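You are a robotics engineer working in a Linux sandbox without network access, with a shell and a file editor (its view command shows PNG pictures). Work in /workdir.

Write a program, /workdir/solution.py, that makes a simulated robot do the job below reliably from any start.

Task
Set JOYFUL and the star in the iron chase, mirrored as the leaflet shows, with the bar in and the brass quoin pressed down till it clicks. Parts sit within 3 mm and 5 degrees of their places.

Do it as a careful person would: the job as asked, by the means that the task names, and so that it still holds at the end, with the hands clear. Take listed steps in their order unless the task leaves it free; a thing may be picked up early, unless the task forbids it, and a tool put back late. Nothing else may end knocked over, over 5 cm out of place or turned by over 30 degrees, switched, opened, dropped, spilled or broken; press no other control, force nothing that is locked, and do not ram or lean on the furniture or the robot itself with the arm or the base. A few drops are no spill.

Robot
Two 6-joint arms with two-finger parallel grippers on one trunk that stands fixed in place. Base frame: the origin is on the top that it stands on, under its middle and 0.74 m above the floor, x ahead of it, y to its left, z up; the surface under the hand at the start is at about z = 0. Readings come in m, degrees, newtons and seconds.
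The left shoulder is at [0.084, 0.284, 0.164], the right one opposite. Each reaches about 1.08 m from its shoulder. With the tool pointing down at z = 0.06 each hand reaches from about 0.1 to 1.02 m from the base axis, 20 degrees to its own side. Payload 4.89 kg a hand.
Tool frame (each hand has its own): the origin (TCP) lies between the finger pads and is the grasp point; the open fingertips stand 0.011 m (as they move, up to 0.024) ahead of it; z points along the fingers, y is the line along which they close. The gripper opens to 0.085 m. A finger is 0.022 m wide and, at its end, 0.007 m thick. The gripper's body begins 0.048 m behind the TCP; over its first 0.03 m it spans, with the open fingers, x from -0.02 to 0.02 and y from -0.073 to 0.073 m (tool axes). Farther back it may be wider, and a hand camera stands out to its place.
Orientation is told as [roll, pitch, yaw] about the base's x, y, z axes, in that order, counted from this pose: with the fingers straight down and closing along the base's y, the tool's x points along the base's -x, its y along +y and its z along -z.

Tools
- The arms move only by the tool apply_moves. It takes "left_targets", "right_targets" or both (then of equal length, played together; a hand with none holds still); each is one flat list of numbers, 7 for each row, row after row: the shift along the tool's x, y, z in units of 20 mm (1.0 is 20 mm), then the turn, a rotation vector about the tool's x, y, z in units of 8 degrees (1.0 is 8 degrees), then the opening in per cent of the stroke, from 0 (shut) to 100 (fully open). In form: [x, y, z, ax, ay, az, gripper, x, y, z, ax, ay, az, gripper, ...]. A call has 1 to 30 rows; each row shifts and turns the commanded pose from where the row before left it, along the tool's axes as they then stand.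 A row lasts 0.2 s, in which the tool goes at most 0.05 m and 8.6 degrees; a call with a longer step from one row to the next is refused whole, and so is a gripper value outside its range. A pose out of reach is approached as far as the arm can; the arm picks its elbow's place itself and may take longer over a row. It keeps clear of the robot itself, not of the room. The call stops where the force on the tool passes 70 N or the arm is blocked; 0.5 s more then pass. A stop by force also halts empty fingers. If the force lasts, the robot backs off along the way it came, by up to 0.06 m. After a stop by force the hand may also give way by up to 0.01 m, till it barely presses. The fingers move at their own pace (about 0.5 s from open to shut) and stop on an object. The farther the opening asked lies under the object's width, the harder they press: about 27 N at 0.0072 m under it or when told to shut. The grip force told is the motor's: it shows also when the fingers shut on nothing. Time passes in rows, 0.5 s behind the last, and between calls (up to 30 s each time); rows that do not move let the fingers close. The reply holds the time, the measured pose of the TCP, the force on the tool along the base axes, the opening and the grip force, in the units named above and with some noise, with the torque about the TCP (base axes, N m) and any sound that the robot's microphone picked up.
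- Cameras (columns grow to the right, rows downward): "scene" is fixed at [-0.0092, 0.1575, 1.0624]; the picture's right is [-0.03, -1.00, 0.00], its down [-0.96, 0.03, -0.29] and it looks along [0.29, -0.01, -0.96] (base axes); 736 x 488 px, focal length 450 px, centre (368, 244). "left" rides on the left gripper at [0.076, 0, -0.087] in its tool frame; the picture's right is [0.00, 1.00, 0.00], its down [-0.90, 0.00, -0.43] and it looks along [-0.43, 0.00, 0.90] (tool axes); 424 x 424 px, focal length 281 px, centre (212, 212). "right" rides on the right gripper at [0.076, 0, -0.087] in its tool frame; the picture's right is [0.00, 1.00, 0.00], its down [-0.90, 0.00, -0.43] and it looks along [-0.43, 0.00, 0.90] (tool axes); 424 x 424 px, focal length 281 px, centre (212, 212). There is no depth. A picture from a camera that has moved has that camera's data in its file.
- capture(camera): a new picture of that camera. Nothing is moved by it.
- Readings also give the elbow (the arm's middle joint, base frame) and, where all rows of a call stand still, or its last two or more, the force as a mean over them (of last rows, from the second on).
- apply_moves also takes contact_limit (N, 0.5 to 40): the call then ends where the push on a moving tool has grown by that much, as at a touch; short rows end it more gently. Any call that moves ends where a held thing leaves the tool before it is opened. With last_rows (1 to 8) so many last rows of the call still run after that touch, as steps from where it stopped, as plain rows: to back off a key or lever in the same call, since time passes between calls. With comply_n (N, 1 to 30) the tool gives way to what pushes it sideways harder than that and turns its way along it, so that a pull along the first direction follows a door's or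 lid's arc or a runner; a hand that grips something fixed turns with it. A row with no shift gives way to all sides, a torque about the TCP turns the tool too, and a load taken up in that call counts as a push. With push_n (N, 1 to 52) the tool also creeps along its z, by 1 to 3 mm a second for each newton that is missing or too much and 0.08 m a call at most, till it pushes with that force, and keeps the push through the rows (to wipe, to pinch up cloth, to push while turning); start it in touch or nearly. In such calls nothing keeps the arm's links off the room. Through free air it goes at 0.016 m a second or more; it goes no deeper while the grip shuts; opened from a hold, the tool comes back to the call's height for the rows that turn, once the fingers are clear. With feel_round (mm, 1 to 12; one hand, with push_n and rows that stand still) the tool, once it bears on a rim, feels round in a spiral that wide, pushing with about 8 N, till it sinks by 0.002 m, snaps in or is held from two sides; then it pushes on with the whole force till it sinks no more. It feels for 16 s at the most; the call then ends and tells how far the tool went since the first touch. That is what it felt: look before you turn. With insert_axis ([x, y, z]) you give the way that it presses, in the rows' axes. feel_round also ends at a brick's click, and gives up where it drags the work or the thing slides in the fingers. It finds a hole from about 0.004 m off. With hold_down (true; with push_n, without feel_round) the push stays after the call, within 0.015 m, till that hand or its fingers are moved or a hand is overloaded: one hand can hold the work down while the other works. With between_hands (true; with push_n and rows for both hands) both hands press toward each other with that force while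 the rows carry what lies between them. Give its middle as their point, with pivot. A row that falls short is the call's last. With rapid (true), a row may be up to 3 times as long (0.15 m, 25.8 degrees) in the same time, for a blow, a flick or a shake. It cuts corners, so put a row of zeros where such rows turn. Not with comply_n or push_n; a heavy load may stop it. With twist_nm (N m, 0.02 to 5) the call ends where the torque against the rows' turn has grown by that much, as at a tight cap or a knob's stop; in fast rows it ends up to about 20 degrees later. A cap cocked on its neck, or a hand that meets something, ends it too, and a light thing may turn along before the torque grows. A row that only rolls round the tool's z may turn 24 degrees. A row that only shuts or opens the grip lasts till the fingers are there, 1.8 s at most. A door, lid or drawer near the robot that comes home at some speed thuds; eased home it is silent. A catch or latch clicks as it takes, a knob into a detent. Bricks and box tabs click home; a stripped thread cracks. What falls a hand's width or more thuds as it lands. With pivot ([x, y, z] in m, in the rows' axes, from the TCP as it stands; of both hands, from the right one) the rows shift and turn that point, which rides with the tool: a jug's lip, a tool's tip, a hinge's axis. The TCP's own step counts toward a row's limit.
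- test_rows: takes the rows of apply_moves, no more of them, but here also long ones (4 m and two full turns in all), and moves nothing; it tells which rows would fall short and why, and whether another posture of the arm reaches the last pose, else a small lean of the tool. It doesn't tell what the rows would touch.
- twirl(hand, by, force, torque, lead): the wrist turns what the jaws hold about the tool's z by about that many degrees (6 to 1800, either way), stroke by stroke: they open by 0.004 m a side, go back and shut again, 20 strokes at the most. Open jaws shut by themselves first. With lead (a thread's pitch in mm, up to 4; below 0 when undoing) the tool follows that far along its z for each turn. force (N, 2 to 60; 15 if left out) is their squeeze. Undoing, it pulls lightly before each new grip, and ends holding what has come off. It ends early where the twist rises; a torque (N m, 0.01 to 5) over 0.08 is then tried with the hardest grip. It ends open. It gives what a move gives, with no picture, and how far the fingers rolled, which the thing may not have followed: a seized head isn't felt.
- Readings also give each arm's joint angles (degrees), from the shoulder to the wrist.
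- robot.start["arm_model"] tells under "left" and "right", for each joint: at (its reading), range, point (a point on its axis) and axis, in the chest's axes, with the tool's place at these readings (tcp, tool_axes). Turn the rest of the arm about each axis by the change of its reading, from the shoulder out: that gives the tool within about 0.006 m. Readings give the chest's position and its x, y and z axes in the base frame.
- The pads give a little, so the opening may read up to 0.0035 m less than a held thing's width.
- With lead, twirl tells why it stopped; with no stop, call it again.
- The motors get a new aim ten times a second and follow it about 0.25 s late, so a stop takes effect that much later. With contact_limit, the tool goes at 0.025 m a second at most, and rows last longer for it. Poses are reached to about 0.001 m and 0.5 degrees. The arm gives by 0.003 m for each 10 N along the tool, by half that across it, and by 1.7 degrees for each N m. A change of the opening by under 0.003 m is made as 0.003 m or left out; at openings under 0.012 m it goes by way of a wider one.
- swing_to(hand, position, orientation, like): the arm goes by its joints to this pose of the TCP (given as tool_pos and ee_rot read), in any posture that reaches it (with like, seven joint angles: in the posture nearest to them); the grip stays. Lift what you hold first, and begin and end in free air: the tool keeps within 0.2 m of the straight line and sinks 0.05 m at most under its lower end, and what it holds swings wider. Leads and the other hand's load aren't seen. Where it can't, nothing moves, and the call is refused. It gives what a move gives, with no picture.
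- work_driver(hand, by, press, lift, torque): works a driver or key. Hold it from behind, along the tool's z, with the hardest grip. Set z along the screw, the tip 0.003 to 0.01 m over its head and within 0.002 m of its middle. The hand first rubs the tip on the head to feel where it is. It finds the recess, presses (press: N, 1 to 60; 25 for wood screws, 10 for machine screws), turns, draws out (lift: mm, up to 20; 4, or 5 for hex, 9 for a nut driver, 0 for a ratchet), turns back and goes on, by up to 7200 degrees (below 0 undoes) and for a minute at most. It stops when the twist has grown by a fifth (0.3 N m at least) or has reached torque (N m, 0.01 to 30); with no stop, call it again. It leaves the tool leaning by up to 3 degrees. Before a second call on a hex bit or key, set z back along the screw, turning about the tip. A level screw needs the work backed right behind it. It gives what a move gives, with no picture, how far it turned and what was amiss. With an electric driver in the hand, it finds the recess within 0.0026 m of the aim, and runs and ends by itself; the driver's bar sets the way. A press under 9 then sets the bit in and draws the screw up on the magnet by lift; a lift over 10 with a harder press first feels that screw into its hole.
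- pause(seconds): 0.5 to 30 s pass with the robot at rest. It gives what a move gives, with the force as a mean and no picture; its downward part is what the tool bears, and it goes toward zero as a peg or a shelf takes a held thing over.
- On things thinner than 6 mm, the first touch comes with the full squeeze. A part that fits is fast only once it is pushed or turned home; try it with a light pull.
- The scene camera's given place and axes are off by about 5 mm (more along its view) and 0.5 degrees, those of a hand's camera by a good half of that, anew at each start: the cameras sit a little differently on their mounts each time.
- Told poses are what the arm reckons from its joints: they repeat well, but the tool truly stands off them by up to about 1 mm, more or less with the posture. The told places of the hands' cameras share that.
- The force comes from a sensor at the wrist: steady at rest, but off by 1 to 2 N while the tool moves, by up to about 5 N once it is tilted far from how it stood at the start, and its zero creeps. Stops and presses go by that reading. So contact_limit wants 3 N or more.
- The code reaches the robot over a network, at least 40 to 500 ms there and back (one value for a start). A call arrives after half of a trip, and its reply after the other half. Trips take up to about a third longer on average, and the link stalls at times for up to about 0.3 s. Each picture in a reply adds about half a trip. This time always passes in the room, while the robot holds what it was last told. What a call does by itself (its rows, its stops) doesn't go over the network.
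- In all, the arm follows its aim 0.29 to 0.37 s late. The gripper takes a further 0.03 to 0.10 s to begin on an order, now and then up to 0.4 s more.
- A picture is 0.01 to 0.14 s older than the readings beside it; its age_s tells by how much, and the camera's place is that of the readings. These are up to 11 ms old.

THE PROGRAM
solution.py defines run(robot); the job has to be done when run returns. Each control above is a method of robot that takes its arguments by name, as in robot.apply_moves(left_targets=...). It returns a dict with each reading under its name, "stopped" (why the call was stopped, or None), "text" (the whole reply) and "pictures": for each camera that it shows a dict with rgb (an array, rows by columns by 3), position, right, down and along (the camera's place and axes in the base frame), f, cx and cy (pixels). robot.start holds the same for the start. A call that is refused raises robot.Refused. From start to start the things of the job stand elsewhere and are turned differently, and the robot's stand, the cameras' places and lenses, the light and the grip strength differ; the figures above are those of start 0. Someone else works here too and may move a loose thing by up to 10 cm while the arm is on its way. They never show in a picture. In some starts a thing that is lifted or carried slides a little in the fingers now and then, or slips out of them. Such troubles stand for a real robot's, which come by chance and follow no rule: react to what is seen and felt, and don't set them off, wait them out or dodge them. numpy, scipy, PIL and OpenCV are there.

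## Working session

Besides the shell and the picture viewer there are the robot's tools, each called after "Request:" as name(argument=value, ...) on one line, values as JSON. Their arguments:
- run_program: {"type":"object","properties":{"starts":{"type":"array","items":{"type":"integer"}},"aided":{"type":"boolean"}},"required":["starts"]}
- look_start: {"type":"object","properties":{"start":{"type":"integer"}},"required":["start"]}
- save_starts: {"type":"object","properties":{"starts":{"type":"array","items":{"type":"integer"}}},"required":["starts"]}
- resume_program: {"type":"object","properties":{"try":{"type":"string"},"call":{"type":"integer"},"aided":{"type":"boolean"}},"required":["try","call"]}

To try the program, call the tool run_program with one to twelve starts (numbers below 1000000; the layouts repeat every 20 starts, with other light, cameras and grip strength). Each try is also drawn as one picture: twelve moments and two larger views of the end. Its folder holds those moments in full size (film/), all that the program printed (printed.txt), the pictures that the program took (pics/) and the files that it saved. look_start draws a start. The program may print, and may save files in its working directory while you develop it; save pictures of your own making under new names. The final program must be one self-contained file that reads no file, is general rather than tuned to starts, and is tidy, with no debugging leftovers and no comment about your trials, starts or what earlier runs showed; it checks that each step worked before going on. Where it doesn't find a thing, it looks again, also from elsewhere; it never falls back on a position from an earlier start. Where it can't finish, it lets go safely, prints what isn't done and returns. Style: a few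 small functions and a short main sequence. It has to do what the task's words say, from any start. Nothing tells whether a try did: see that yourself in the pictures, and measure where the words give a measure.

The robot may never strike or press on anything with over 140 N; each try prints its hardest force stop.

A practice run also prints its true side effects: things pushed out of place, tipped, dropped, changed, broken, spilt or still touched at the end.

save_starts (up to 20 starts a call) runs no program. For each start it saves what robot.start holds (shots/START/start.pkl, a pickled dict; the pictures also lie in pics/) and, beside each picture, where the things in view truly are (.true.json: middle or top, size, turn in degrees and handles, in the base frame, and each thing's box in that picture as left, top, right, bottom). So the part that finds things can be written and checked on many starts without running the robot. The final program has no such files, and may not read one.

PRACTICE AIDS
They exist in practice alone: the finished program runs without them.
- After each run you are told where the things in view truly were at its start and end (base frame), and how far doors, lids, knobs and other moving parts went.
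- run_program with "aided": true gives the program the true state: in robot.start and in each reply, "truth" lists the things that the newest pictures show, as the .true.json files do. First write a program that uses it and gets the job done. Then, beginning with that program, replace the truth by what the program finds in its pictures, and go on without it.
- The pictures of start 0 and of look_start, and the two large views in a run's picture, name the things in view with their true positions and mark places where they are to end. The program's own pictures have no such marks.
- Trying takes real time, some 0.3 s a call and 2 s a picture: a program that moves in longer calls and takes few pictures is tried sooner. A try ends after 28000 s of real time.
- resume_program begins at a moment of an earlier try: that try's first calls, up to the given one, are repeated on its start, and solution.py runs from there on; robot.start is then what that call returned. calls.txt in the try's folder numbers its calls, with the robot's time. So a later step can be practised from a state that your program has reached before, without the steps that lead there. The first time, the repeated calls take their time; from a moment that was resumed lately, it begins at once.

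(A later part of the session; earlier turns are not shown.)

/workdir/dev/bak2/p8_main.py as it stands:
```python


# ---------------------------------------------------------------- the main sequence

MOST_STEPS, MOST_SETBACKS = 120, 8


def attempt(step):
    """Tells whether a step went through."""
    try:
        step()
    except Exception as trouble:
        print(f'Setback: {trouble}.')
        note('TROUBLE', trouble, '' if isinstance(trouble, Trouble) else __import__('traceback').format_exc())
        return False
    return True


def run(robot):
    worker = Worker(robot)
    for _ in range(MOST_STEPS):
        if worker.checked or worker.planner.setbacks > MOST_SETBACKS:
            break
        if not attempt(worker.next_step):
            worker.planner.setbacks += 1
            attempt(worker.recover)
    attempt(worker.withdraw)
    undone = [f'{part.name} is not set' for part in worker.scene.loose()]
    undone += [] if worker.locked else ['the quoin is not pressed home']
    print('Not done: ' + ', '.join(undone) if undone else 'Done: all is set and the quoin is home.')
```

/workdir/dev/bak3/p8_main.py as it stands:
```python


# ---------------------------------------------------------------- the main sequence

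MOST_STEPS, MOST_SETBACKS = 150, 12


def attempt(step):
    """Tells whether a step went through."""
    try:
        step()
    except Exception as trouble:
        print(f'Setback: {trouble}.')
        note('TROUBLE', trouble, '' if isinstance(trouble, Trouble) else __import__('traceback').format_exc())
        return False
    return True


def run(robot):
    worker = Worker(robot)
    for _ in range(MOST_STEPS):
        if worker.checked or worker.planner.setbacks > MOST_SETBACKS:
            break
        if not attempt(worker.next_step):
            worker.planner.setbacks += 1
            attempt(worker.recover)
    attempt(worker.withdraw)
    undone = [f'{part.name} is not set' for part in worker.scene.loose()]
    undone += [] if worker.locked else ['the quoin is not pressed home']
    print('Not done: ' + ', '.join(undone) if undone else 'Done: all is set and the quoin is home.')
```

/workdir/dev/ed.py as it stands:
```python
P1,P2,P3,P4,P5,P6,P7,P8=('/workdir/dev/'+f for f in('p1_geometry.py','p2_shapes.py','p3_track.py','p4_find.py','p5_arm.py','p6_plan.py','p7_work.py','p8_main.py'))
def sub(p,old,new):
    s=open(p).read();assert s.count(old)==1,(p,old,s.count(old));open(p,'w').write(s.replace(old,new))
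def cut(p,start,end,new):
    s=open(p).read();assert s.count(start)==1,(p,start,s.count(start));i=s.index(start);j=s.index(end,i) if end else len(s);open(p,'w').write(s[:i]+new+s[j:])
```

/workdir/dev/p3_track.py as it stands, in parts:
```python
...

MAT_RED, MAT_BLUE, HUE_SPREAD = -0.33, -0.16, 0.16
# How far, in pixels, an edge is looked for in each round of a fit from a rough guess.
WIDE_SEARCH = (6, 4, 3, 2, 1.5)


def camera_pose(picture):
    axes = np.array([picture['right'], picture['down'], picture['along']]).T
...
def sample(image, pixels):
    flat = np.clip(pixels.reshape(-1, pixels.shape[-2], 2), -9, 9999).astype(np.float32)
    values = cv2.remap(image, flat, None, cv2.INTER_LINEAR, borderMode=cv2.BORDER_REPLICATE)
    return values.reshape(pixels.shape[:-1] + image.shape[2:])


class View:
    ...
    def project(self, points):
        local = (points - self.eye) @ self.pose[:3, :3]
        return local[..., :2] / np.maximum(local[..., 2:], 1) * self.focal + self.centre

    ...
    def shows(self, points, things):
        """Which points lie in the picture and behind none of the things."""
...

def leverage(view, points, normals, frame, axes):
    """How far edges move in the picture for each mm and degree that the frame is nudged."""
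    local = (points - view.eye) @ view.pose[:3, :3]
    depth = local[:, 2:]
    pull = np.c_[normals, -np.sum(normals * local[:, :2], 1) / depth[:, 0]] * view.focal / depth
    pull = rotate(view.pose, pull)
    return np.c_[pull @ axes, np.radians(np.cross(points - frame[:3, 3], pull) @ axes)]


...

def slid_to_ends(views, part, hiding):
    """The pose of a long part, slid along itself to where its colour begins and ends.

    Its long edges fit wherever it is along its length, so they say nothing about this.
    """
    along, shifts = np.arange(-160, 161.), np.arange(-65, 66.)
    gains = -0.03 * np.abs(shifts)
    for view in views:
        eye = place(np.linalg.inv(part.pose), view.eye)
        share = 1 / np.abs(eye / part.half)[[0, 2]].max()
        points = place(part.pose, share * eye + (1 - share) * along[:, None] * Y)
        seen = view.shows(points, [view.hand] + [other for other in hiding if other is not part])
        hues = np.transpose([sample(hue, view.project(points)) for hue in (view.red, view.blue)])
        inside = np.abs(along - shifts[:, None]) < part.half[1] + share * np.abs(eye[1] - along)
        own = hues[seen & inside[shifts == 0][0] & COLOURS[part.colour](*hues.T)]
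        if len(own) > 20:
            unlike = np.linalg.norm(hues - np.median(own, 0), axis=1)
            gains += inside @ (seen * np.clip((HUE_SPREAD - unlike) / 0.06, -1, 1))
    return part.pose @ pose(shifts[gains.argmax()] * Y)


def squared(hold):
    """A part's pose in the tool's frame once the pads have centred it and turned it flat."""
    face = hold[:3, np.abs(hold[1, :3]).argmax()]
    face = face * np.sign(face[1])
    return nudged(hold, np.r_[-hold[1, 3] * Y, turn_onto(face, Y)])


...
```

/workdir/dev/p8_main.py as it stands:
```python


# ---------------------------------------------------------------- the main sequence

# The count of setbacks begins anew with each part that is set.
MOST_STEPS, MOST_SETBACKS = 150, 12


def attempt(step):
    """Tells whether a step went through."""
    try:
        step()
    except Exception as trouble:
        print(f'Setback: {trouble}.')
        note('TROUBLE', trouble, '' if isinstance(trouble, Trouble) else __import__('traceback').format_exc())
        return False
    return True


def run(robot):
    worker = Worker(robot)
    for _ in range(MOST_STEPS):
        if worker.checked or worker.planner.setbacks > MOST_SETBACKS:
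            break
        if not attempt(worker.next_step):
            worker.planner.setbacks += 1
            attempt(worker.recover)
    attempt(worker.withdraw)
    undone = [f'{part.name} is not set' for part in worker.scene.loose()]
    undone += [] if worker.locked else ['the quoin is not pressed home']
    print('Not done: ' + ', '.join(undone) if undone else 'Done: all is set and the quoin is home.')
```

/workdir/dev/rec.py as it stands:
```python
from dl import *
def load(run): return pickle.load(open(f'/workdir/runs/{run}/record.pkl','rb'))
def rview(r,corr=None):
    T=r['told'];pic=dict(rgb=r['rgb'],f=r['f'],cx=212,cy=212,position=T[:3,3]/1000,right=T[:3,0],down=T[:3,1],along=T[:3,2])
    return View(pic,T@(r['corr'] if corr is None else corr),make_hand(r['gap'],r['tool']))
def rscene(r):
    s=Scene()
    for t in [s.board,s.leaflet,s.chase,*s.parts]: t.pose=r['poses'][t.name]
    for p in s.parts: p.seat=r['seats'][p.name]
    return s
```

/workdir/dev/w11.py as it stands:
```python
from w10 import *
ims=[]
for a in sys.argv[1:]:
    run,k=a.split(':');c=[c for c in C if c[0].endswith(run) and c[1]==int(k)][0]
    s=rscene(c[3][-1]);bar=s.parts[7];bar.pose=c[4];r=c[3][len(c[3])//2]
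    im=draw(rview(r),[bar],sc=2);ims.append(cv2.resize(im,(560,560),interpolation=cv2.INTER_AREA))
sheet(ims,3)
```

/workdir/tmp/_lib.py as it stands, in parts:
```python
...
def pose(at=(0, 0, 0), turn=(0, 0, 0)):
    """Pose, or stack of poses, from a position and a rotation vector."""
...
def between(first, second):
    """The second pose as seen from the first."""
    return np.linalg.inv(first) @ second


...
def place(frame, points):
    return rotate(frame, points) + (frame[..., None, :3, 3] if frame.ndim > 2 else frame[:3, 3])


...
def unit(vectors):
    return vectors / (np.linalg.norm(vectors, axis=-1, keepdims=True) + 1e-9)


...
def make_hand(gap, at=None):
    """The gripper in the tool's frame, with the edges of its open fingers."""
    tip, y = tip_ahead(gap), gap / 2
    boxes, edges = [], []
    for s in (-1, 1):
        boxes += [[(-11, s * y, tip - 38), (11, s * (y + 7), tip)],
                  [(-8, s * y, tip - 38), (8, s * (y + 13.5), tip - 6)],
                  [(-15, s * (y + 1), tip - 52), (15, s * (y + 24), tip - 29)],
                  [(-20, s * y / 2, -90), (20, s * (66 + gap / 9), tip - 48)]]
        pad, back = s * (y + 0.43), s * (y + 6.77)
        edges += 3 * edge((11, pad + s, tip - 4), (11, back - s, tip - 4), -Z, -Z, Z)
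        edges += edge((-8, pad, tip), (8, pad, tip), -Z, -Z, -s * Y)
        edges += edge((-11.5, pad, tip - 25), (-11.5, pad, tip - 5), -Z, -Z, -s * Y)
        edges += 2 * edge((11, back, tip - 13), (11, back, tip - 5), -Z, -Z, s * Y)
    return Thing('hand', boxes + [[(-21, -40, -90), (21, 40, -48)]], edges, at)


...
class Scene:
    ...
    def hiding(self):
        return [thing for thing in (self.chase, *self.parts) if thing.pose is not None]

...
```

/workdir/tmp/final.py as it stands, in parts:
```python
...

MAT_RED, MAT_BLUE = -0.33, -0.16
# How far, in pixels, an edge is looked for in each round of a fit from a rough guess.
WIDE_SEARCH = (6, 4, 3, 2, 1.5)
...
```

View /workdir/tmp/a.png

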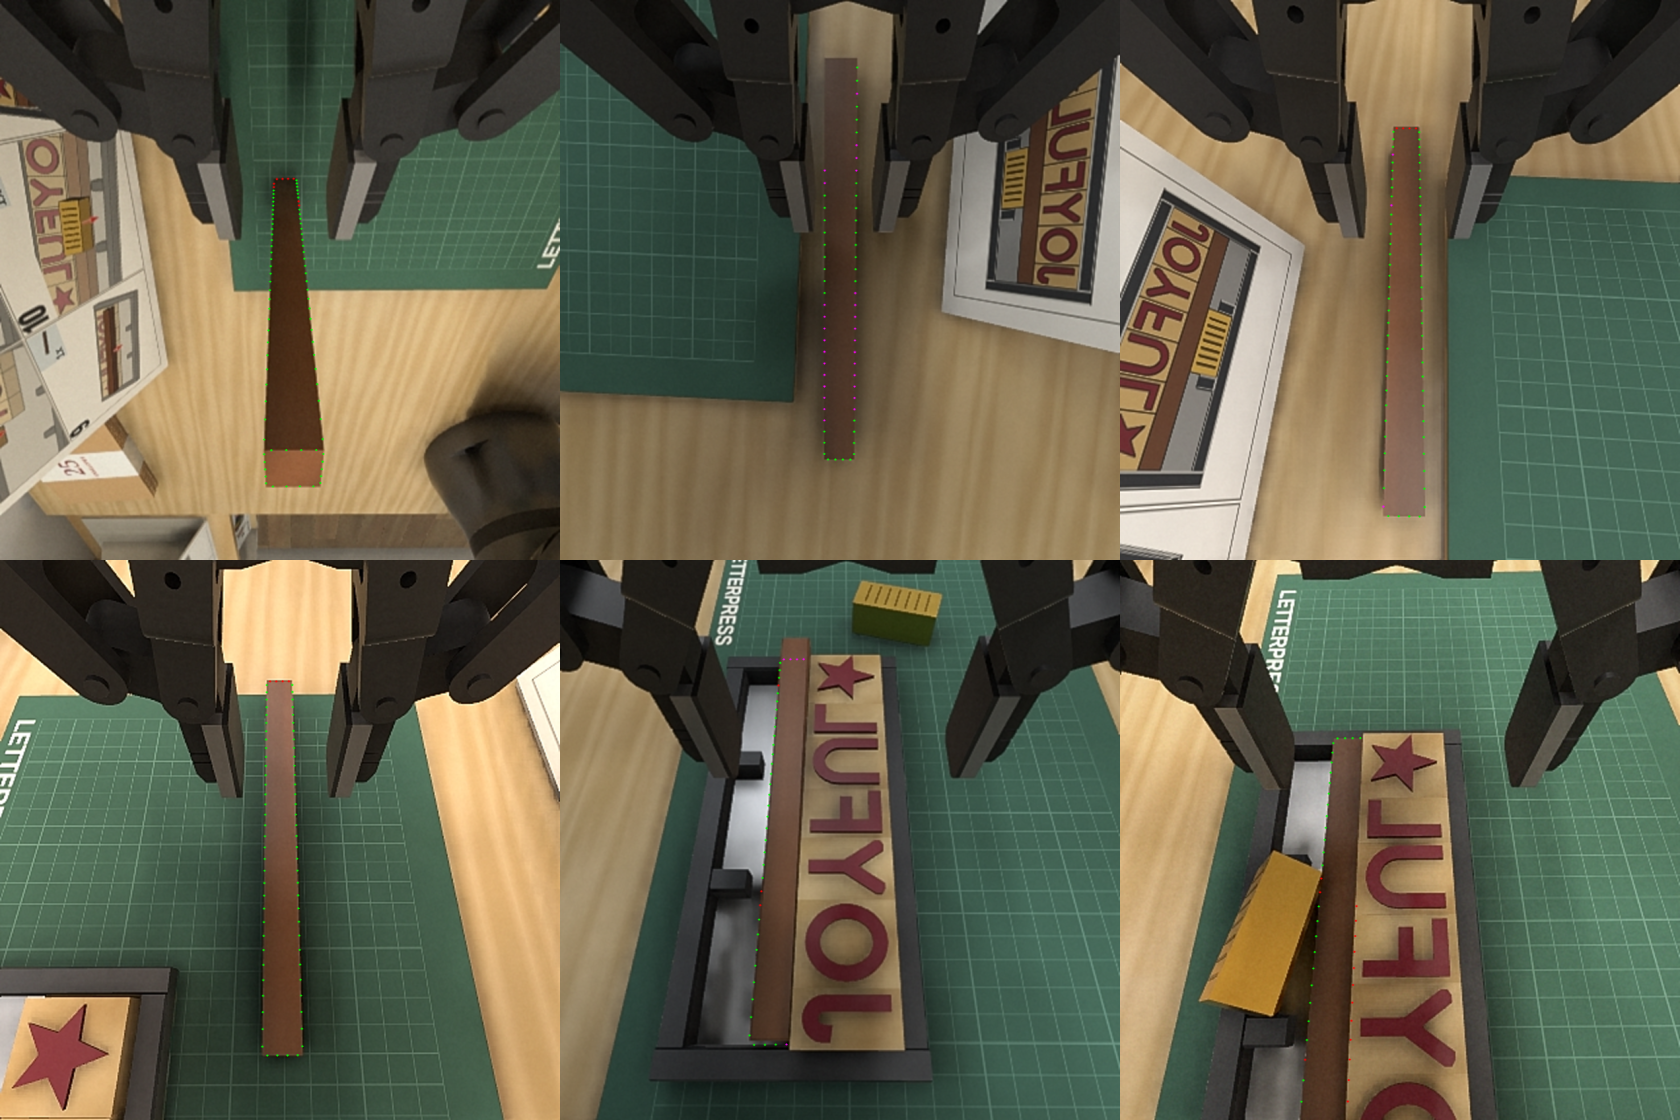

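```bash
cd /workdir/dev; export OMP_NUM_THREADS=1; python - <<'E'
from ed import *
cut(P3,'def slid_to_ends','def squared(hold)','''def slid_to_ends(views, bar, hiding):
    """The bar's pose, slid along it so that the pictures show a step at its ends and none between.

    Its long edges fit wherever it lies along its length, so they say nothing about this.
    """
    along, shifts = np.arange(-155, 156.), np.arange(-60, 61.)
    beyond, gains = np.abs(along - shifts[:, None]) - bar.half[1], -0.003 * np.abs(shifts)
    for view in views:
        eye = place(np.linalg.inv(bar.pose), view.eye) * (1, 0, 1)
        points = place(bar.pose, eye / np.abs(eye / bar.half).max() + along[:, None] * Y)
        seen = view.shows(points, [view.hand] + [other for other in hiding if other is not bar])
        seen = np.convolve(seen, np.ones(7), 'same') == 7
        pixels = view.project(points)
        per_mm = np.gradient(pixels, axis=0)
        before, after = (sample(view.tone, pixels + way * unit(per_mm)) for way in (-1.2, 1.2))
        steps = np.linalg.norm(after - before, axis=1)
        steps = seen * steps / (steps + HUE_SPREAD)
        inner = beyond * np.linalg.norm(per_mm, axis=1) < -4
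        gains += (beyond == 0) @ (steps - 0.3 * seen) - (inner * steps).max(1)
    return bar.pose @ pose(shifts[gains.argmax()] * Y)


''')
E
python w10.py 0.15 0.25 0.4; python w10.py 0.3
```

```text
(0.15, 'end') 42 over2.5: [0 0 0 0 0] median 0.0
(0.15, 'far') 121 over2.5: [1 1 1 1 1] median 0.0
(0.15, 'hand') 42 over2.5: [2 5 6 8 8] median 0.0
(0.15, 'near') 52 over2.5: [1 1 1 1 1] median 0.0
(0.15, 'seat') 53 over2.5: [1 1 1 1 1] median 0.0
(0.25, 'end') 42 over2.5: [0 0 0 0 0] median 0.0
(0.25, 'far') 121 over2.5: [1 1 1 1 1] median 0.0
(0.25, 'hand') 42 over2.5: [3 5 5 9 6] median 0.0
(0.25, 'near') 52 over2.5: [1 1 1 1 1] median 0.0
(0.25, 'seat') 53 over2.5: [1 1 1 1 1] median 0.0
(0.4, 'end') 42 over2.5: [0 0 0 0 0] median 0.0
(0.4, 'far') 121 over2.5: [1 1 1 1 1] median 0.0
(0.4, 'hand') 42 over2.5: [3 5 5 8 5] median 0.0
(0.4, 'near') 52 over2.5: [1 1 1 1 1] median 0.0
(0.4, 'seat') 53 over2.5: [0 0 1 0 1] median 0.0
(0.3, 'end') 42 over2.5: [0 0 0 0 0] median 0.0
(0.3, 'far') 121 over2.5: [1 1 1 1 1] median 0.0
     028_start46 66 [10. 10. 10. 10. 10.]
(0.3, 'hand') 42 over2.5: [3 5 5 9 6] median 0.0
     028_start46 74 [  0.   0.   0. -90.   0.]
     028_start51 72 [  0.  -8.   1. -95.  85.]
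     029_start103 75 [  0.   0.   3. -94.   3.]
     029_start107 54 [ -0.  -0.  -0. -95.  -0.]
     030_start116 41 [ -0. -10.   2. -10.   2.]
     030_start130 51 [-3. -3. -3. -3. -3.]
     031_start200 47 [-3. -3. -3. -3. -3.]
     031_start203 54 [3. 3. 3. 3. 3.]
     031_start215 45 [  0.   0.   7. -81.  82.]
(0.3, 'near') 52 over2.5: [1 1 1 1 1] median 0.0
     030_start112 40 [4. 4. 4. 4. 4.]
(0.3, 'seat') 53 over2.5: [1 1 1 1 1] median 0.0
     028_start54 68 [17. 17. 17. 17. 17.]
```

```bash
cd /workdir/dev; export OMP_NUM_THREADS=1; python w11.py start51:72 start116:41 start215:45 start130:51 start203:54 start112:40
```

```text
(no output)
```

View /workdir/tmp/a.png

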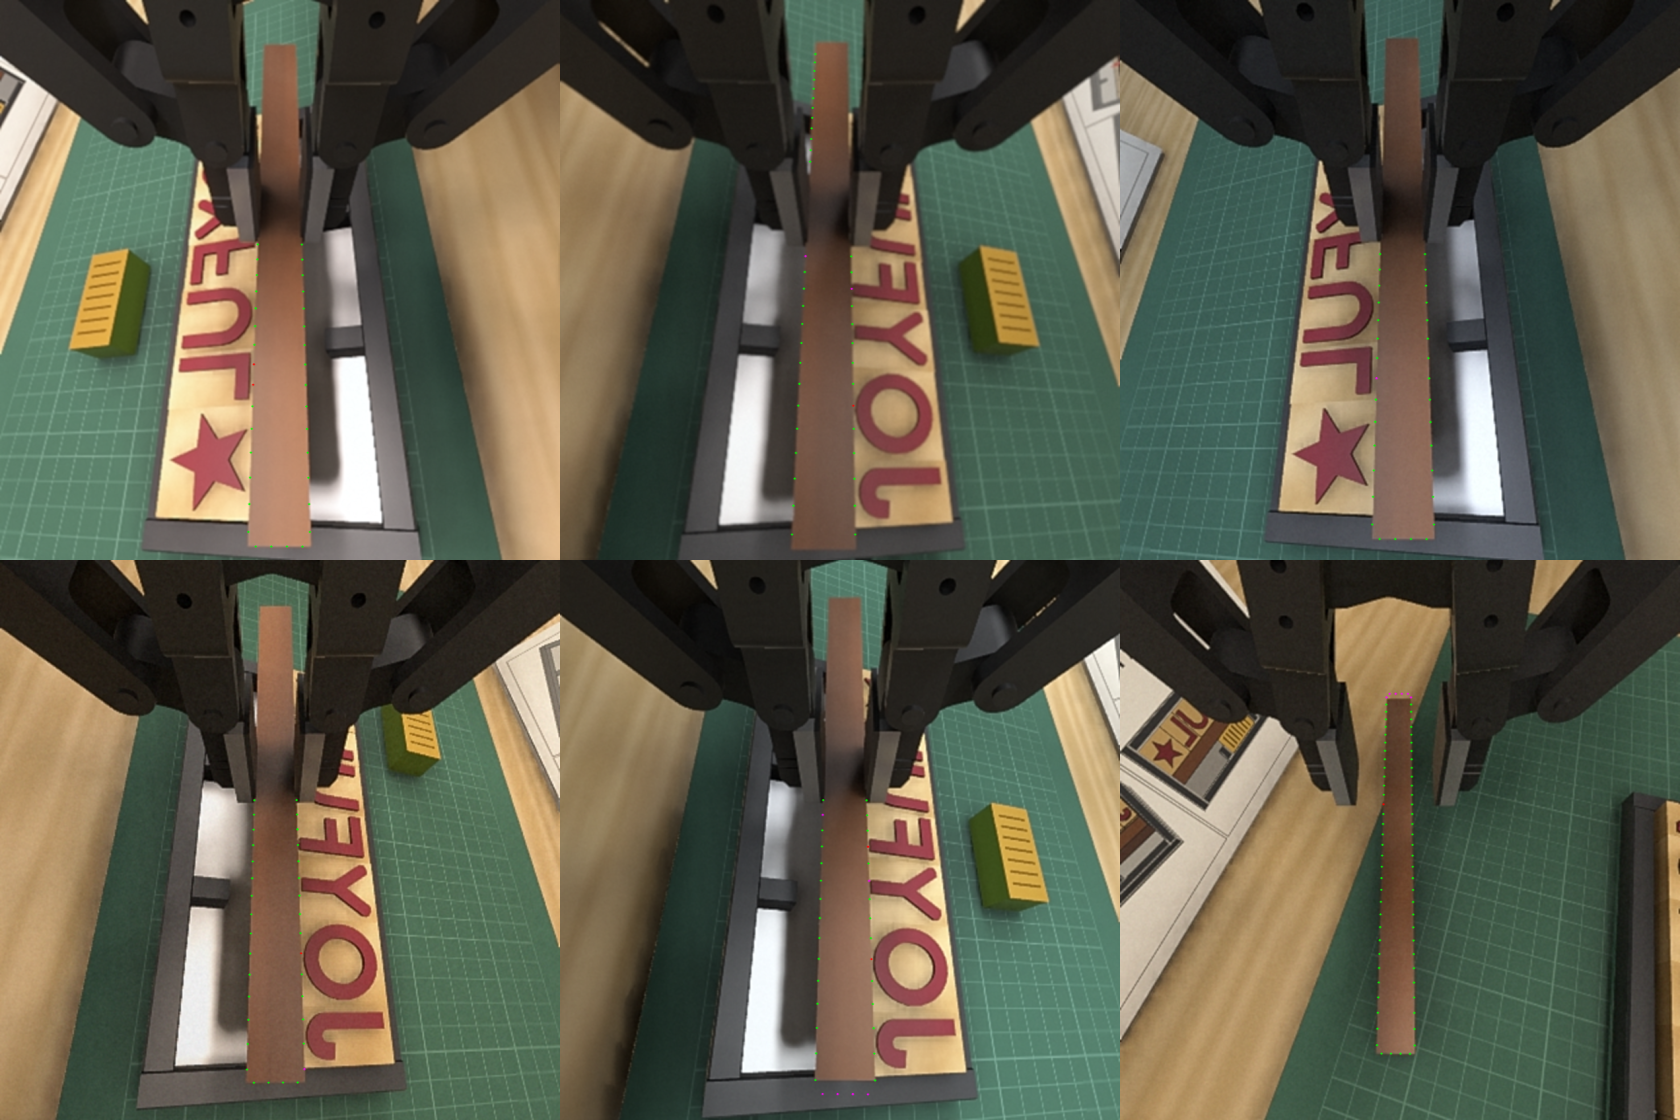

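```bash
cd /workdir/dev; export OMP_NUM_THREADS=1; python - <<'E'
from ed import *
sub(P2,"[[(-21, -40, -90), (21, 40, -48)]]","[[(-21, -40, -90), (21, 40, -55)]]")
cut(P3,"        per_mm = np.gradient","    return bar.pose @ pose(shifts","""        way = np.gradient(pixels, axis=0)
        scale = np.linalg.norm(way, axis=1)
        reach = unit(way) * np.maximum(1.2, 0.7 * scale)[:, None]
        steps = np.linalg.norm(sample(view.tone, pixels + reach) - sample(view.tone, pixels - reach),
                               axis=1)
        steps = seen * (steps / (steps + HUE_SPREAD) - 0.3)
        gains += (beyond == 0) @ steps
        gains -= (beyond * scale < -4) @ (np.maximum(steps, 0) * np.minimum(scale, 2) / 3)
""")
E
python w10.py 0.15 0.22 0.4; python w10.py 0.3
```

```text
(0.15, 'end') 42 over2.5: [0 0 0 0 0] median 0.0
(0.15, 'far') 121 over2.5: [1 1 1 1 1] median 0.0
(0.15, 'hand') 42 over2.5: [ 4  5  4 19 21] median 0.0
(0.15, 'near') 52 over2.5: [2 2 2 2 1] median 0.0
(0.15, 'seat') 53 over2.5: [2 2 1 3 1] median 0.0
(0.22, 'end') 42 over2.5: [0 0 0 0 0] median 0.0
(0.22, 'far') 121 over2.5: [1 1 1 1 1] median 0.0
(0.22, 'hand') 42 over2.5: [ 4  5  4 11 10] median 0.0
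(0.22, 'near') 52 over2.5: [1 1 1 1 1] median 0.0
(0.22, 'seat') 53 over2.5: [0 0 1 1 1] median 0.0
(0.4, 'end') 42 over2.5: [0 0 0 0 0] median 0.0
(0.4, 'far') 121 over2.5: [1 1 1 1 1] median 0.0
(0.4, 'hand') 42 over2.5: [4 4 4 7 4] median 0.0
(0.4, 'near') 52 over2.5: [0 0 0 0 0] median 0.0
(0.4, 'seat') 53 over2.5: [0 0 0 0 0] median 0.0
(0.3, 'end') 42 over2.5: [0 0 0 0 0] median 0.0
(0.3, 'far') 121 over2.5: [1 1 1 1 1] median 0.0
     028_start46 66 [10. 10. 10. 10. 10.]
(0.3, 'hand') 42 over2.5: [4 4 4 9 5] median 0.0
     028_start46 74 [  0.   0.   0. -91.   0.]
     028_start51 72 [  1.   1.   1. -95.   1.]
     028_start52 41 [4. 4. 4. 4. 4.]
     029_start106 45 [ -1.  -1.  -1. -94.  -1.]
     029_start107 54 [ -0.  -0.  -0. -95.  -0.]
     030_start112 41 [4. 4. 4. 4. 4.]
     031_start203 54 [3. 3. 3. 3. 3.]
     031_start208 43 [  0.  -0.   0. -95.  95.]
     031_start215 45 [ -5.  -5.  -5. -85.  95.]
(0.3, 'near') 52 over2.5: [0 0 0 0 0] median 0.0
(0.3, 'seat') 53 over2.5: [0 0 0 0 0] median 0.0
```

```bash
cd /workdir/dev; export OMP_NUM_THREADS=1; python - <<'E'
from ed import *
cut(P3,'def slid_to_ends','def squared(hold)','')
sub(P3,"MAT_RED, MAT_BLUE, HUE_SPREAD = -0.33, -0.16, 0.16\n","MAT_RED, MAT_BLUE = -0.33, -0.16\n")
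sub(P3,"WIDE_SEARCH = (6, 4, 3, 2, 1.5)\n","WIDE_SEARCH = (6, 4, 3, 2, 1.5)\n# How far along the bar its ends are looked for.\nSLIDES = np.arange(-60, 61.)\n")
sub(P3,'''def leverage(''','''def steps_along(view, points, things):
    """How sharply the picture changes at each point of a line, and its pixels between two points.

    The change is below 0 where the picture is smooth, and 0 where the line is hidden.
    """
    seen = np.convolve(view.shows(points, things), np.ones(5), 'same') == 5
    pixels = view.project(points)
    way = np.gradient(pixels, axis=0)
    scale = np.linalg.norm(way, axis=1)
    reach = unit(way) * np.maximum(1.2, 0.7 * scale)[:, None]
    change = sample(view.tone, pixels + reach) - sample(view.tone, pixels - reach)
    return seen * (0.7 - 1 / (1 + np.linalg.norm(change, axis=1) / 0.25)), scale


def end_signs(views, bar, hiding):
    """How much speaks for each end of the bar being off by each of the SLIDES.

    The long edges fit wherever the bar lies along its length. An end shows as a step in the
    picture, with none between it and the middle.
    """
    along, signs = np.arange(-155, 156.), np.tile(-0.003 * np.abs(SLIDES), (2, 1))
    others = [other for other in hiding if other is not bar]
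    for view in views:
        eye = place(np.linalg.inv(bar.pose), view.eye) * (1, 0, 1)
        points = place(bar.pose, eye / np.abs(eye / bar.half).max() + along[:, None] * Y)
        steps, scale = steps_along(view, points, [view.hand] + others)
        for end, side in enumerate((-1, 1)):
            beyond = side * (along - SLIDES[:, None]) - bar.half[1]
            inner = (beyond * scale < -4) & (side * along > 20)
            signs[end] += (beyond == 0) @ steps
            signs[end] -= inner @ (np.maximum(steps, 0) * np.minimum(scale, 2) / 3)
    return signs


def slid_to_ends(views, part, hiding):
    """The pose of a part. That of the bar is slid along it to where its ends show."""
    if part.name != 'bar':
        return part.pose
    return part.pose @ pose(SLIDES[end_signs(views, part, hiding).sum(0).argmax()] * Y)


def ends_off(views, thing, hiding):
    """For the bar, how far the worse of its ends shows from where its pose puts it."""
    if thing.name != 'bar':
        return 0
    return np.abs(SLIDES[end_signs(views, thing, hiding).argmax(1)]).max()


def leverage(''')
E
cat > w10b.py <<'E'
from w10 import *
E={}
for run,i,kind,rs,T in C:
    v=[rview(r) for r in rs];s=rscene(rs[-1]);bar=s.parts[7];e=[]
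    for off in(0,-13,13,-35,35):
        bar.pose=T@pose(off*Y);e.append(between(T,slid_to_ends(v,bar,s.hiding()))[1,3])
    bar.pose=T
    E.setdefault(kind,[]).append((run,i,np.array(e),SLIDES[end_signs(v,bar,s.hiding()).argmax(1)]))
for k,l in sorted(E.items()):
    a=np.abs([e for _,_,e,_ in l]);print(k,len(l),'over2.5:',(a>2.5).sum(0),'ends',np.bincount([min(6,int(abs(x[3]).max())) for x in l]))
    for run,i,e,f in l:
        if np.abs(e).max()>2.5 or abs(f).max()>2:print('    ',run,i,e.round(),f)
E
python w10b.py
```

```text
end 42 over2.5: [0 0 0 0 0] ends [17 23  1  1]
     029_start107 64 [-1. -1. -1. -1. -1.] [-3.  0.]
far 121 over2.5: [1 1 1 1 1] ends [40 73  5  0  0  0  3]
     028_start46 66 [ 9.  9. 10.  9. 38.] [12. 38.]
     028_start49 87 [0. 0. 0. 0. 0.] [ -1. -60.]
     028_start51 30 [ 0.  0.  0.  0. -0.] [-7.  0.]
hand 42 over2.5: [3 4 3 8 7] ends [10 21  4  3  3  1]
     028_start46 74 [  0.   0.   0. -91.   0.] [0. 1.]
     028_start49 133 [ 0.  0.  0.  0. 95.] [0. 1.]
     028_start51 72 [  0.   0.   1. -95.   1.] [0. 1.]
     028_start52 41 [4. 4. 4. 4. 4.] [3. 0.]
     029_start103 75 [0. 0. 0. 0. 0.] [-1.  3.]
     029_start107 54 [ -0.  -0.  -0. -95.  95.] [0. 0.]
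     030_start112 41 [4. 4. 4. 4. 4.] [5. 0.]
     030_start131 60 [ 0. -5.  0. -5.  0.] [-4.  0.]
     031_start203 54 [3. 3. 3. 3. 3.] [3. 3.]
     031_start208 43 [  0.  -0.   0. -95.  95.] [-1.  0.]
     031_start214 46 [0. 0. 0. 0. 0.] [-4.  0.]
     031_start215 45 [ 0.  0.  0.  0. 95.] [-4.  0.]
near 52 over2.5: [0 0 1 0 1] ends [12 28  8  1  2  0  1]
     028_start50 65 [2. 2. 2. 2. 2.] [2. 4.]
     029_start107 51 [-0. -0. -0. -0.  0.] [  0. -59.]
     030_start112 40 [0. 0. 0. 0. 0.] [4. 0.]
     031_start203 53 [2. 2. 3. 2. 3.] [2. 3.]
seat 53 over2.5: [0 0 0 0 1] ends [ 9 29  8  4  1  0  2]
     028_start49 136 [0. 0. 0. 0. 0.] [  0. -45.]
     028_start54 68 [-0. -0. -0. -0. 17.] [ 0. 17.]
     029_start107 57 [0. 0. 0. 0. 0.] [0. 3.]
     030_start114 44 [0. 0. 0. 0. 0.] [0. 3.]
     030_start118 44 [0. 0. 0. 0. 0.] [0. 3.]
     030_start123 46 [0. 0. 0. 0. 0.] [0. 3.]
     031_start218 44 [0. 0. 0. 0. 0.] [0. 4.]
```

```bash
cd /workdir/dev; wc -l p*.py; cat p1_geometry.py p2_shapes.py
```

```text
  111 p1_geometry.py
  205 p2_shapes.py
  257 p3_track.py
  445 p4_find.py
  137 p5_arm.py
  170 p6_plan.py
  450 p7_work.py
   31 p8_main.py
 1806 total
"""Sets JOYFUL and the star in the chase, lays the bar in and presses the quoin home.

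The hands' cameras are first measured against the chase. Things are then found by colour and
outline and fitted by their edges. Each part is gripped where there is room, rolled face up if need
be, lowered into its place by sight and touch, and checked there. After a setback the hand is
emptied, the board is looked over again and the work goes on from what is seen.

Lengths are in mm and angles in degrees. A pose is a 4 x 4 matrix in the base frame. The frames of
the parts are chosen so that a part in its place is turned like the chase: x points to the far
wall, y to the left, z up.
"""
from collections import namedtuple
from functools import lru_cache
from itertools import cycle, product

import cv2
import numpy as np
from scipy.spatial.transform import Rotation

X, Y, Z = BASE_AXES = np.eye(3)


class Trouble(Exception):
    """A step did not work out and has to be tried anew."""


# ---------------------------------------------------------------- geometry

def pose(at=(0, 0, 0), turn=(0, 0, 0)):
    """Pose, or stack of poses, from a position and a rotation vector."""
    at, turn = np.broadcast_arrays(np.asarray(at, float), np.asarray(turn, float))
    result = np.zeros(at.shape[:-1] + (4, 4))
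    matrices = Rotation.from_rotvec(np.radians(turn).reshape(-1, 3)).as_matrix()
    result[..., :3, :3] = matrices.reshape(at.shape + (3,))
    result[..., :3, 3], result[..., 3, 3] = at, 1
    return result


def turn_of(frame):
    return Rotation.from_matrix(frame[..., :3, :3]).as_rotvec(degrees=True)


def between(first, second):
    """The second pose as seen from the first."""
    return np.linalg.inv(first) @ second


def differ(first, second, mm, degrees):
    change = between(first, second)
    return np.linalg.norm(change[:3, 3]) > mm or np.linalg.norm(turn_of(change)) > degrees


def rotate(frame, vectors):
    return np.asarray(vectors, float) @ np.swapaxes(frame[..., :3, :3], -1, -2)


def place(frame, points):
    return rotate(frame, points) + (frame[..., None, :3, 3] if frame.ndim > 2 else frame[:3, 3])


def shifted(frame, by):
    return pose(by) @ frame


def nudged(frame, step, axes=BASE_AXES):
    """The frame shifted and turned about its own origin by six numbers along the given axes."""
    step = np.asarray(step, float)
    result = pose(turn=step[..., 3:] @ axes.T) @ frame
    result[..., :3, 3] = frame[..., :3, 3] + step[..., :3] @ axes.T
    return result


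def unit(vectors):
    return vectors / (np.linalg.norm(vectors, axis=-1, keepdims=True) + 1e-9)


def angle(first, second):
    return np.degrees(np.arccos(np.clip(np.sum(unit(first) * unit(second), -1), -1, 1)))


def turn_onto(first, second):
    """The shortest turn that takes one direction to another."""
    return unit(np.cross(first, second)) * angle(first, second)


def heading(frame):
    return np.degrees(np.arctan2(frame[1, 0], frame[0, 0]))


def corners(box):
    return np.array(list(product(*np.transpose(box))), float)


def box_distance(points, box):
    """Signed distance of points from an upright box, given by two opposite corners."""
    outside = np.abs(points - np.mean(box, 0)) - np.ptp(box, axis=0) / 2
    return np.linalg.norm(np.maximum(outside, 0), axis=-1) + np.minimum(outside.max(-1), 0)


def box_blocks(eye, points, box):
    """Which of the lines of sight from the eye to the points pass through the box."""
    steps = (np.array(box)[:, None] - eye) / (points - eye + 1e-9)
    enter, leave = steps.min(0).max(1), steps.max(0).min(1)
    return (leave - enter > 0.002) & (enter < 0.996) & (leave > 0)


def box_skin(box, step):
    """Points that cover the faces of a box, edges included."""
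    axes = [np.linspace(a, b, int(np.ceil(abs(b - a) / step)) + 1) for a, b in np.transpose(box)]
    points = np.array(list(product(*axes)))
    return points[box_distance(points, box) > -1e-6]


# ---------------------------------------------------------------- the things of the job

def arc(x, y, rx, ry, start, end):
    turns = np.radians(np.linspace(start, end, 3 + int(abs(end - start) * rx / 200)))
    return list(zip(x + rx * np.cos(turns), y + ry * np.sin(turns)))


def rectangle(x, y):
    return [(-x, -y), (x, -y), (x, y), (-x, y)]


# Width and mirrored outline of each block in the order of setting, from right to left.
TYPE = {
    'J': (18, [[(14.5, 2), (14.5, 7)] + arc(-7.7, 0, 7, 7, 90, 270) + [(-4.8, -7), (-4.8, -2)]
               + arc(-7.7, 0, 2, 2, 270, 90)]),
    'O': (30, [arc(0, 0, 14.65, 13.05, 0, 346), arc(0, 0, 9.6, 8, 341, 0)]),
    'Y': (25.5, [[(-0.9, 2.5), (-14.5, 2.5), (-14.5, -2.5), (-0.9, -2.5)]
                 + arc(12, -8.2, 2.6, 2.6, -125, 55) + [(4.5, 0)]
                 + arc(12, 8.2, 2.6, 2.6, -55, 125)]),
    'F': (23, [[(-14.5, -9.5), (14.5, -9.5), (14.5, 9.5), (9.5, 9.5), (9.5, -4.5), (2.5, -4.5),
                (2.5, 6.7), (-2.5, 6.7), (-2.5, -4.5), (-14.5, -4.5)]]),
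    'U': (28, [[(14.5, 7), (14.5, 12)] + arc(-2.5, 0, 12, 12, 90, 270)
               + [(14.5, -12), (14.5, -7)] + arc(-2.5, 0, 7, 7, 270, 90)]),
    'L': (20.5, [[(-14.5, -8.2), (14.5, -8.2), (14.5, -3.2), (-9.5, -3.2), (-9.5, 8.2),
                  (-14.5, 8.2)]]),
    'star': (34, [[arc(-1.3, 0, r, r, 36 * i, 0)[0] for i, r in enumerate([15.8, 6.6] * 5)]]),
}
BLOCK_LENGTH, BODY, RELIEF = 36, 21.5, 1.5
BAR, QUOIN, BOARD = (14, 180, 18), (22, 50, 21), (240, 520, 8.5)
LEAFLET_WIDTH, LEAFLET_LEAN = 425, 26
# The chase, from the middle of its floor: inner half sizes, wall, floor plate and lugs.
INNER_X, INNER_Y, WALL, WALL_TOP, PLATE = 36.65, 91, 9.6, 12, 5
LUG_X, LUG_IN, LUG_OUT, LUG_TOP = -22.6, 25.6, 35.5, 10
UPRIGHT, ON_A_SIDE, FACE_DOWN = [0 * X], [90 * X, -90 * X, 90 * Y, -90 * Y], [180 * X]


def edge(start, end, first, second, brighter=(0, 0, 0)):
    """Samples along an edge: point, direction, both faces' normals, way to the lighter side."""
    start, end = np.array(start, float), np.array(end, float)
    length = np.linalg.norm(end - start)
    count = int(np.clip(length / 3, 1, 18 + length / 12))
    return [[start + (end - start) * (i + 0.5) / count, unit(end - start), first, second, brighter]
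            for i in range(count)]


def sides(outline, z):
    """Start, end and outward normal of each side of an outline with the solid on its left."""
    ring = np.c_[outline, np.full(len(outline), z)]
    ahead = np.roll(ring, -1, 0)
    return list(zip(ring, ahead, np.cross(unit(ahead - ring), Z)))


class Thing:
    """A rigid thing: boxes that hide and obstruct, edges that can be seen, and its pose."""

    def __init__(self, name, boxes, edges=(), at=None):
        self.name, self.boxes, self.edges, self.pose = name, boxes, np.array(edges, float), at


def distance_to(things, points):
    """How far each point is from the nearest of the things."""
    nearest = np.full(len(points), np.inf)
    for thing in things:
        local = place(np.linalg.inv(thing.pose), points)
        for box in thing.boxes:
            nearest = np.minimum(nearest, box_distance(local, box))
    return nearest


class Part(Thing):
    """A box with its frame in the middle, of one colour but for the darker marks on its top.

    Its sides end at a bevel around its foot.
    """

    def __init__(self, name, size, colour, bevel, marks=(), relief=0):
        self.size, self.colour, self.half = np.array(size, float), colour, np.array(size) / 2
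        x, y, z = self.half
        edges, down = [], (bevel - 2 * z) * Z
        for a, b, side in sides(rectangle(x, y), z):
            edges += edge(a, b, side, Z) + edge(a, a + down, side, unit(a - b))
            edges += edge(a + down, b + down, side, unit(side - Z))
        for a, b, side in sides(rectangle(x - bevel, y - bevel), -z):
            edges += edge(a, b, unit(side - Z), -Z)
        for outline in marks if relief else ():
            for a, b, side in sides(outline, z):
                edges += edge(a, b, side, Z, side)
                edges += edge(a + relief * Z, b + relief * Z, -side, Z, side)
        super().__init__(name, [[-self.half, self.half + relief * Z]], edges)
        self.top = np.array(list(product(np.linspace(1 - x, x - 1, int(x)),
                                         np.linspace(1 - y, y - 1, int(y * (1 if relief else 2))),
                                         [z + relief / 2])))
        depth = sum(np.clip([cv2.pointPolygonTest(np.float32(outline), tuple(point[:2]), True)
                             for point in self.top], -1, 1) / 2 * (-1) ** (i * (relief > 0))
                    for i, outline in enumerate(marks))
        self.marks = unit(depth - np.mean(depth)) if len(marks) else None
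        self.skin, self.seat = box_skin(self.boxes[0], 4), None


def make_parts():
    blocks = [Part(name, (BLOCK_LENGTH, width, BODY), 'wood', 1, glyph, RELIEF)
              for name, (width, glyph) in TYPE.items()]
    grooves = [np.add(rectangle(7.8, 0.6), (0, 6 * i)) for i in range(-3, 4)]
    return blocks + [Part('bar', BAR, 'brown', 1), Part('quoin', QUOIN, 'brass', 2, grooves)]


def alike(part):
    """Turns after which a part looks as before."""
    if part.name == 'bar':
        return pose(turn=[0 * X, 180 * X, 180 * Y, 180 * Z])
    return pose(turn=[0 * Z, 180 * Z][:1 + (part.name in ('O', 'quoin'))])


def stances(part):
    """The ways in which a part may rest, by the number of rolls that bring it face up.

    The bar is too long to be gripped by its ends, so its way from a side leads over an end.
    """
    return ([0 * X], [90 * X], [90 * Y]) if part.name == 'bar' else (UPRIGHT, ON_A_SIDE, FACE_DOWN)


def rolls_needed(part, frame):
    ups = (frame @ alike(part))[:, 2, :3]
    return int(np.argmax([(pose(turn=turns)[:, 2, :3] @ ups.T).max() for turns in stances(part)]))


def place_in_chase(part):
    """Where a part belongs, in the frame of the chase."""
    widths = [width for width, _ in TYPE.values()]
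    if part.name in TYPE:
        i = list(TYPE).index(part.name)
        y = sum(widths[:i]) + widths[i] / 2 - INNER_Y + 0.1 * (i + 1) + 0.5 * (part.name == 'star')
        return pose((INNER_X - BLOCK_LENGTH / 2 - 0.3, y, part.half[2]))
    bar_side = INNER_X - BLOCK_LENGTH - BAR[0]
    x = bar_side + BAR[0] / 2 if part.name == 'bar' else (bar_side - INNER_X) / 2
    return pose((x, 0, part.half[2]))


def release_in_chase(part):
    """Where a part is let go. The bar leans back, so that a finger has room beside the row."""
    if part.name != 'bar':
        return place_in_chase(part)
    return pose((LUG_X + 5.3, 0, 0), -18 * Y) @ pose(part.half * (1, 0, 1))


def in_place(part, seat):
    """Whether a part at this pose in the chase counts as set. Gaps are closed up later."""
    offsets = between(place_in_chase(part), seat @ alike(part))
    miss, slack = offsets[0, :3, 3], 7 * X * (part.name != 'quoin')
    return ((miss < 3.5).all() and (miss + slack > -3.5).all()
            and np.linalg.norm(turn_of(offsets), axis=1).min() < 4.5)


def make_chase():
    x, y, wide, long = INNER_X, INNER_Y, INNER_X + WALL, INNER_Y + WALL
    boxes = [[(-wide, -long, -PLATE), (wide, long, -0.4)]]
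    inner = [(-x, y), (x, y), (x, -y), (-x, -y)]
    for s, first, last in ((-1, -LUG_OUT, -LUG_IN), (1, LUG_IN, LUG_OUT)):
        boxes += [[(s * x, -long, 0), (s * wide, long, WALL_TOP)],
                  [(-wide, s * y, 0), (wide, s * long, WALL_TOP)],
                  [(-x, first, 0), (LUG_X, last, LUG_TOP)]]
        inner += [(-x, first), (LUG_X, first), (LUG_X, last), (-x, last)]
    edges = []
    for a, b, side in sides(inner, 0):
        top = (LUG_TOP if LUG_X in (a[0], b[0]) else WALL_TOP) * Z
        edges += edge(a - 0.4 * Z, b - 0.4 * Z, Z, Z, side)
        edges += edge(a + top, b + top, -side, Z, side)
    for a, b, side in sides(rectangle(wide - 0.6, long - 0.6), WALL_TOP):
        edges += edge(a, b, side, Z)
    return Thing('chase', boxes, edges)


def tip_ahead(gap):
    """How far the fingertips stand ahead of the tool's origin at this opening."""
    return np.interp(gap, [0, 14, 36, 50, 60, 70, 78, 85],
                     [23.9, 24.4, 22.9, 21, 19, 16.4, 13.8, 11.2])


def make_hand(gap, at=None):
    """The gripper in the tool's frame, with the edges of its open fingers."""
    tip, y = tip_ahead(gap), gap / 2
    boxes, edges = [], []
    for s in (-1, 1):
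        boxes += [[(-11, s * y, tip - 38), (11, s * (y + 7), tip)],
                  [(-8, s * y, tip - 38), (8, s * (y + 13.5), tip - 6)],
                  [(-15, s * (y + 1), tip - 52), (15, s * (y + 24), tip - 29)],
                  [(-20, s * y / 2, -90), (20, s * (66 + gap / 9), tip - 48)]]
        pad, back = s * (y + 0.43), s * (y + 6.77)
        edges += 3 * edge((11, pad + s, tip - 4), (11, back - s, tip - 4), -Z, -Z, Z)
        edges += edge((-8, pad, tip), (8, pad, tip), -Z, -Z, -s * Y)
        edges += edge((-11.5, pad, tip - 25), (-11.5, pad, tip - 5), -Z, -Z, -s * Y)
        edges += 2 * edge((11, back, tip - 13), (11, back, tip - 5), -Z, -Z, s * Y)
    return Thing('hand', boxes + [[(-21, -40, -90), (21, 40, -55)]], edges, at)


# What stands behind the fingers, in the tool's frame: body, camera and plug.
WRIST_BOXES = [[(-38, -38, -190), (38, 38, -90)], [(38, -24, -120), (102, 24, -80)],
               [(-54, -22, -122), (-25, 22, -82)]]

# The table with the robot's post, the bracket and the foot of the post, and the feet of the arms.
STAND_BOXES = [[(-2000, -2000, -99), (2000, 2000, 0)], [(-25, -25, 0), (25, 25, 1100)],
               [(-60, -29, 0), (70, 29, 135)], [(-50, -50, 0), (50, 50, 20)],
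               [(-15, 345, 0), (135, 495, 100)], [(-15, -495, 0), (135, -345, 100)]]
```

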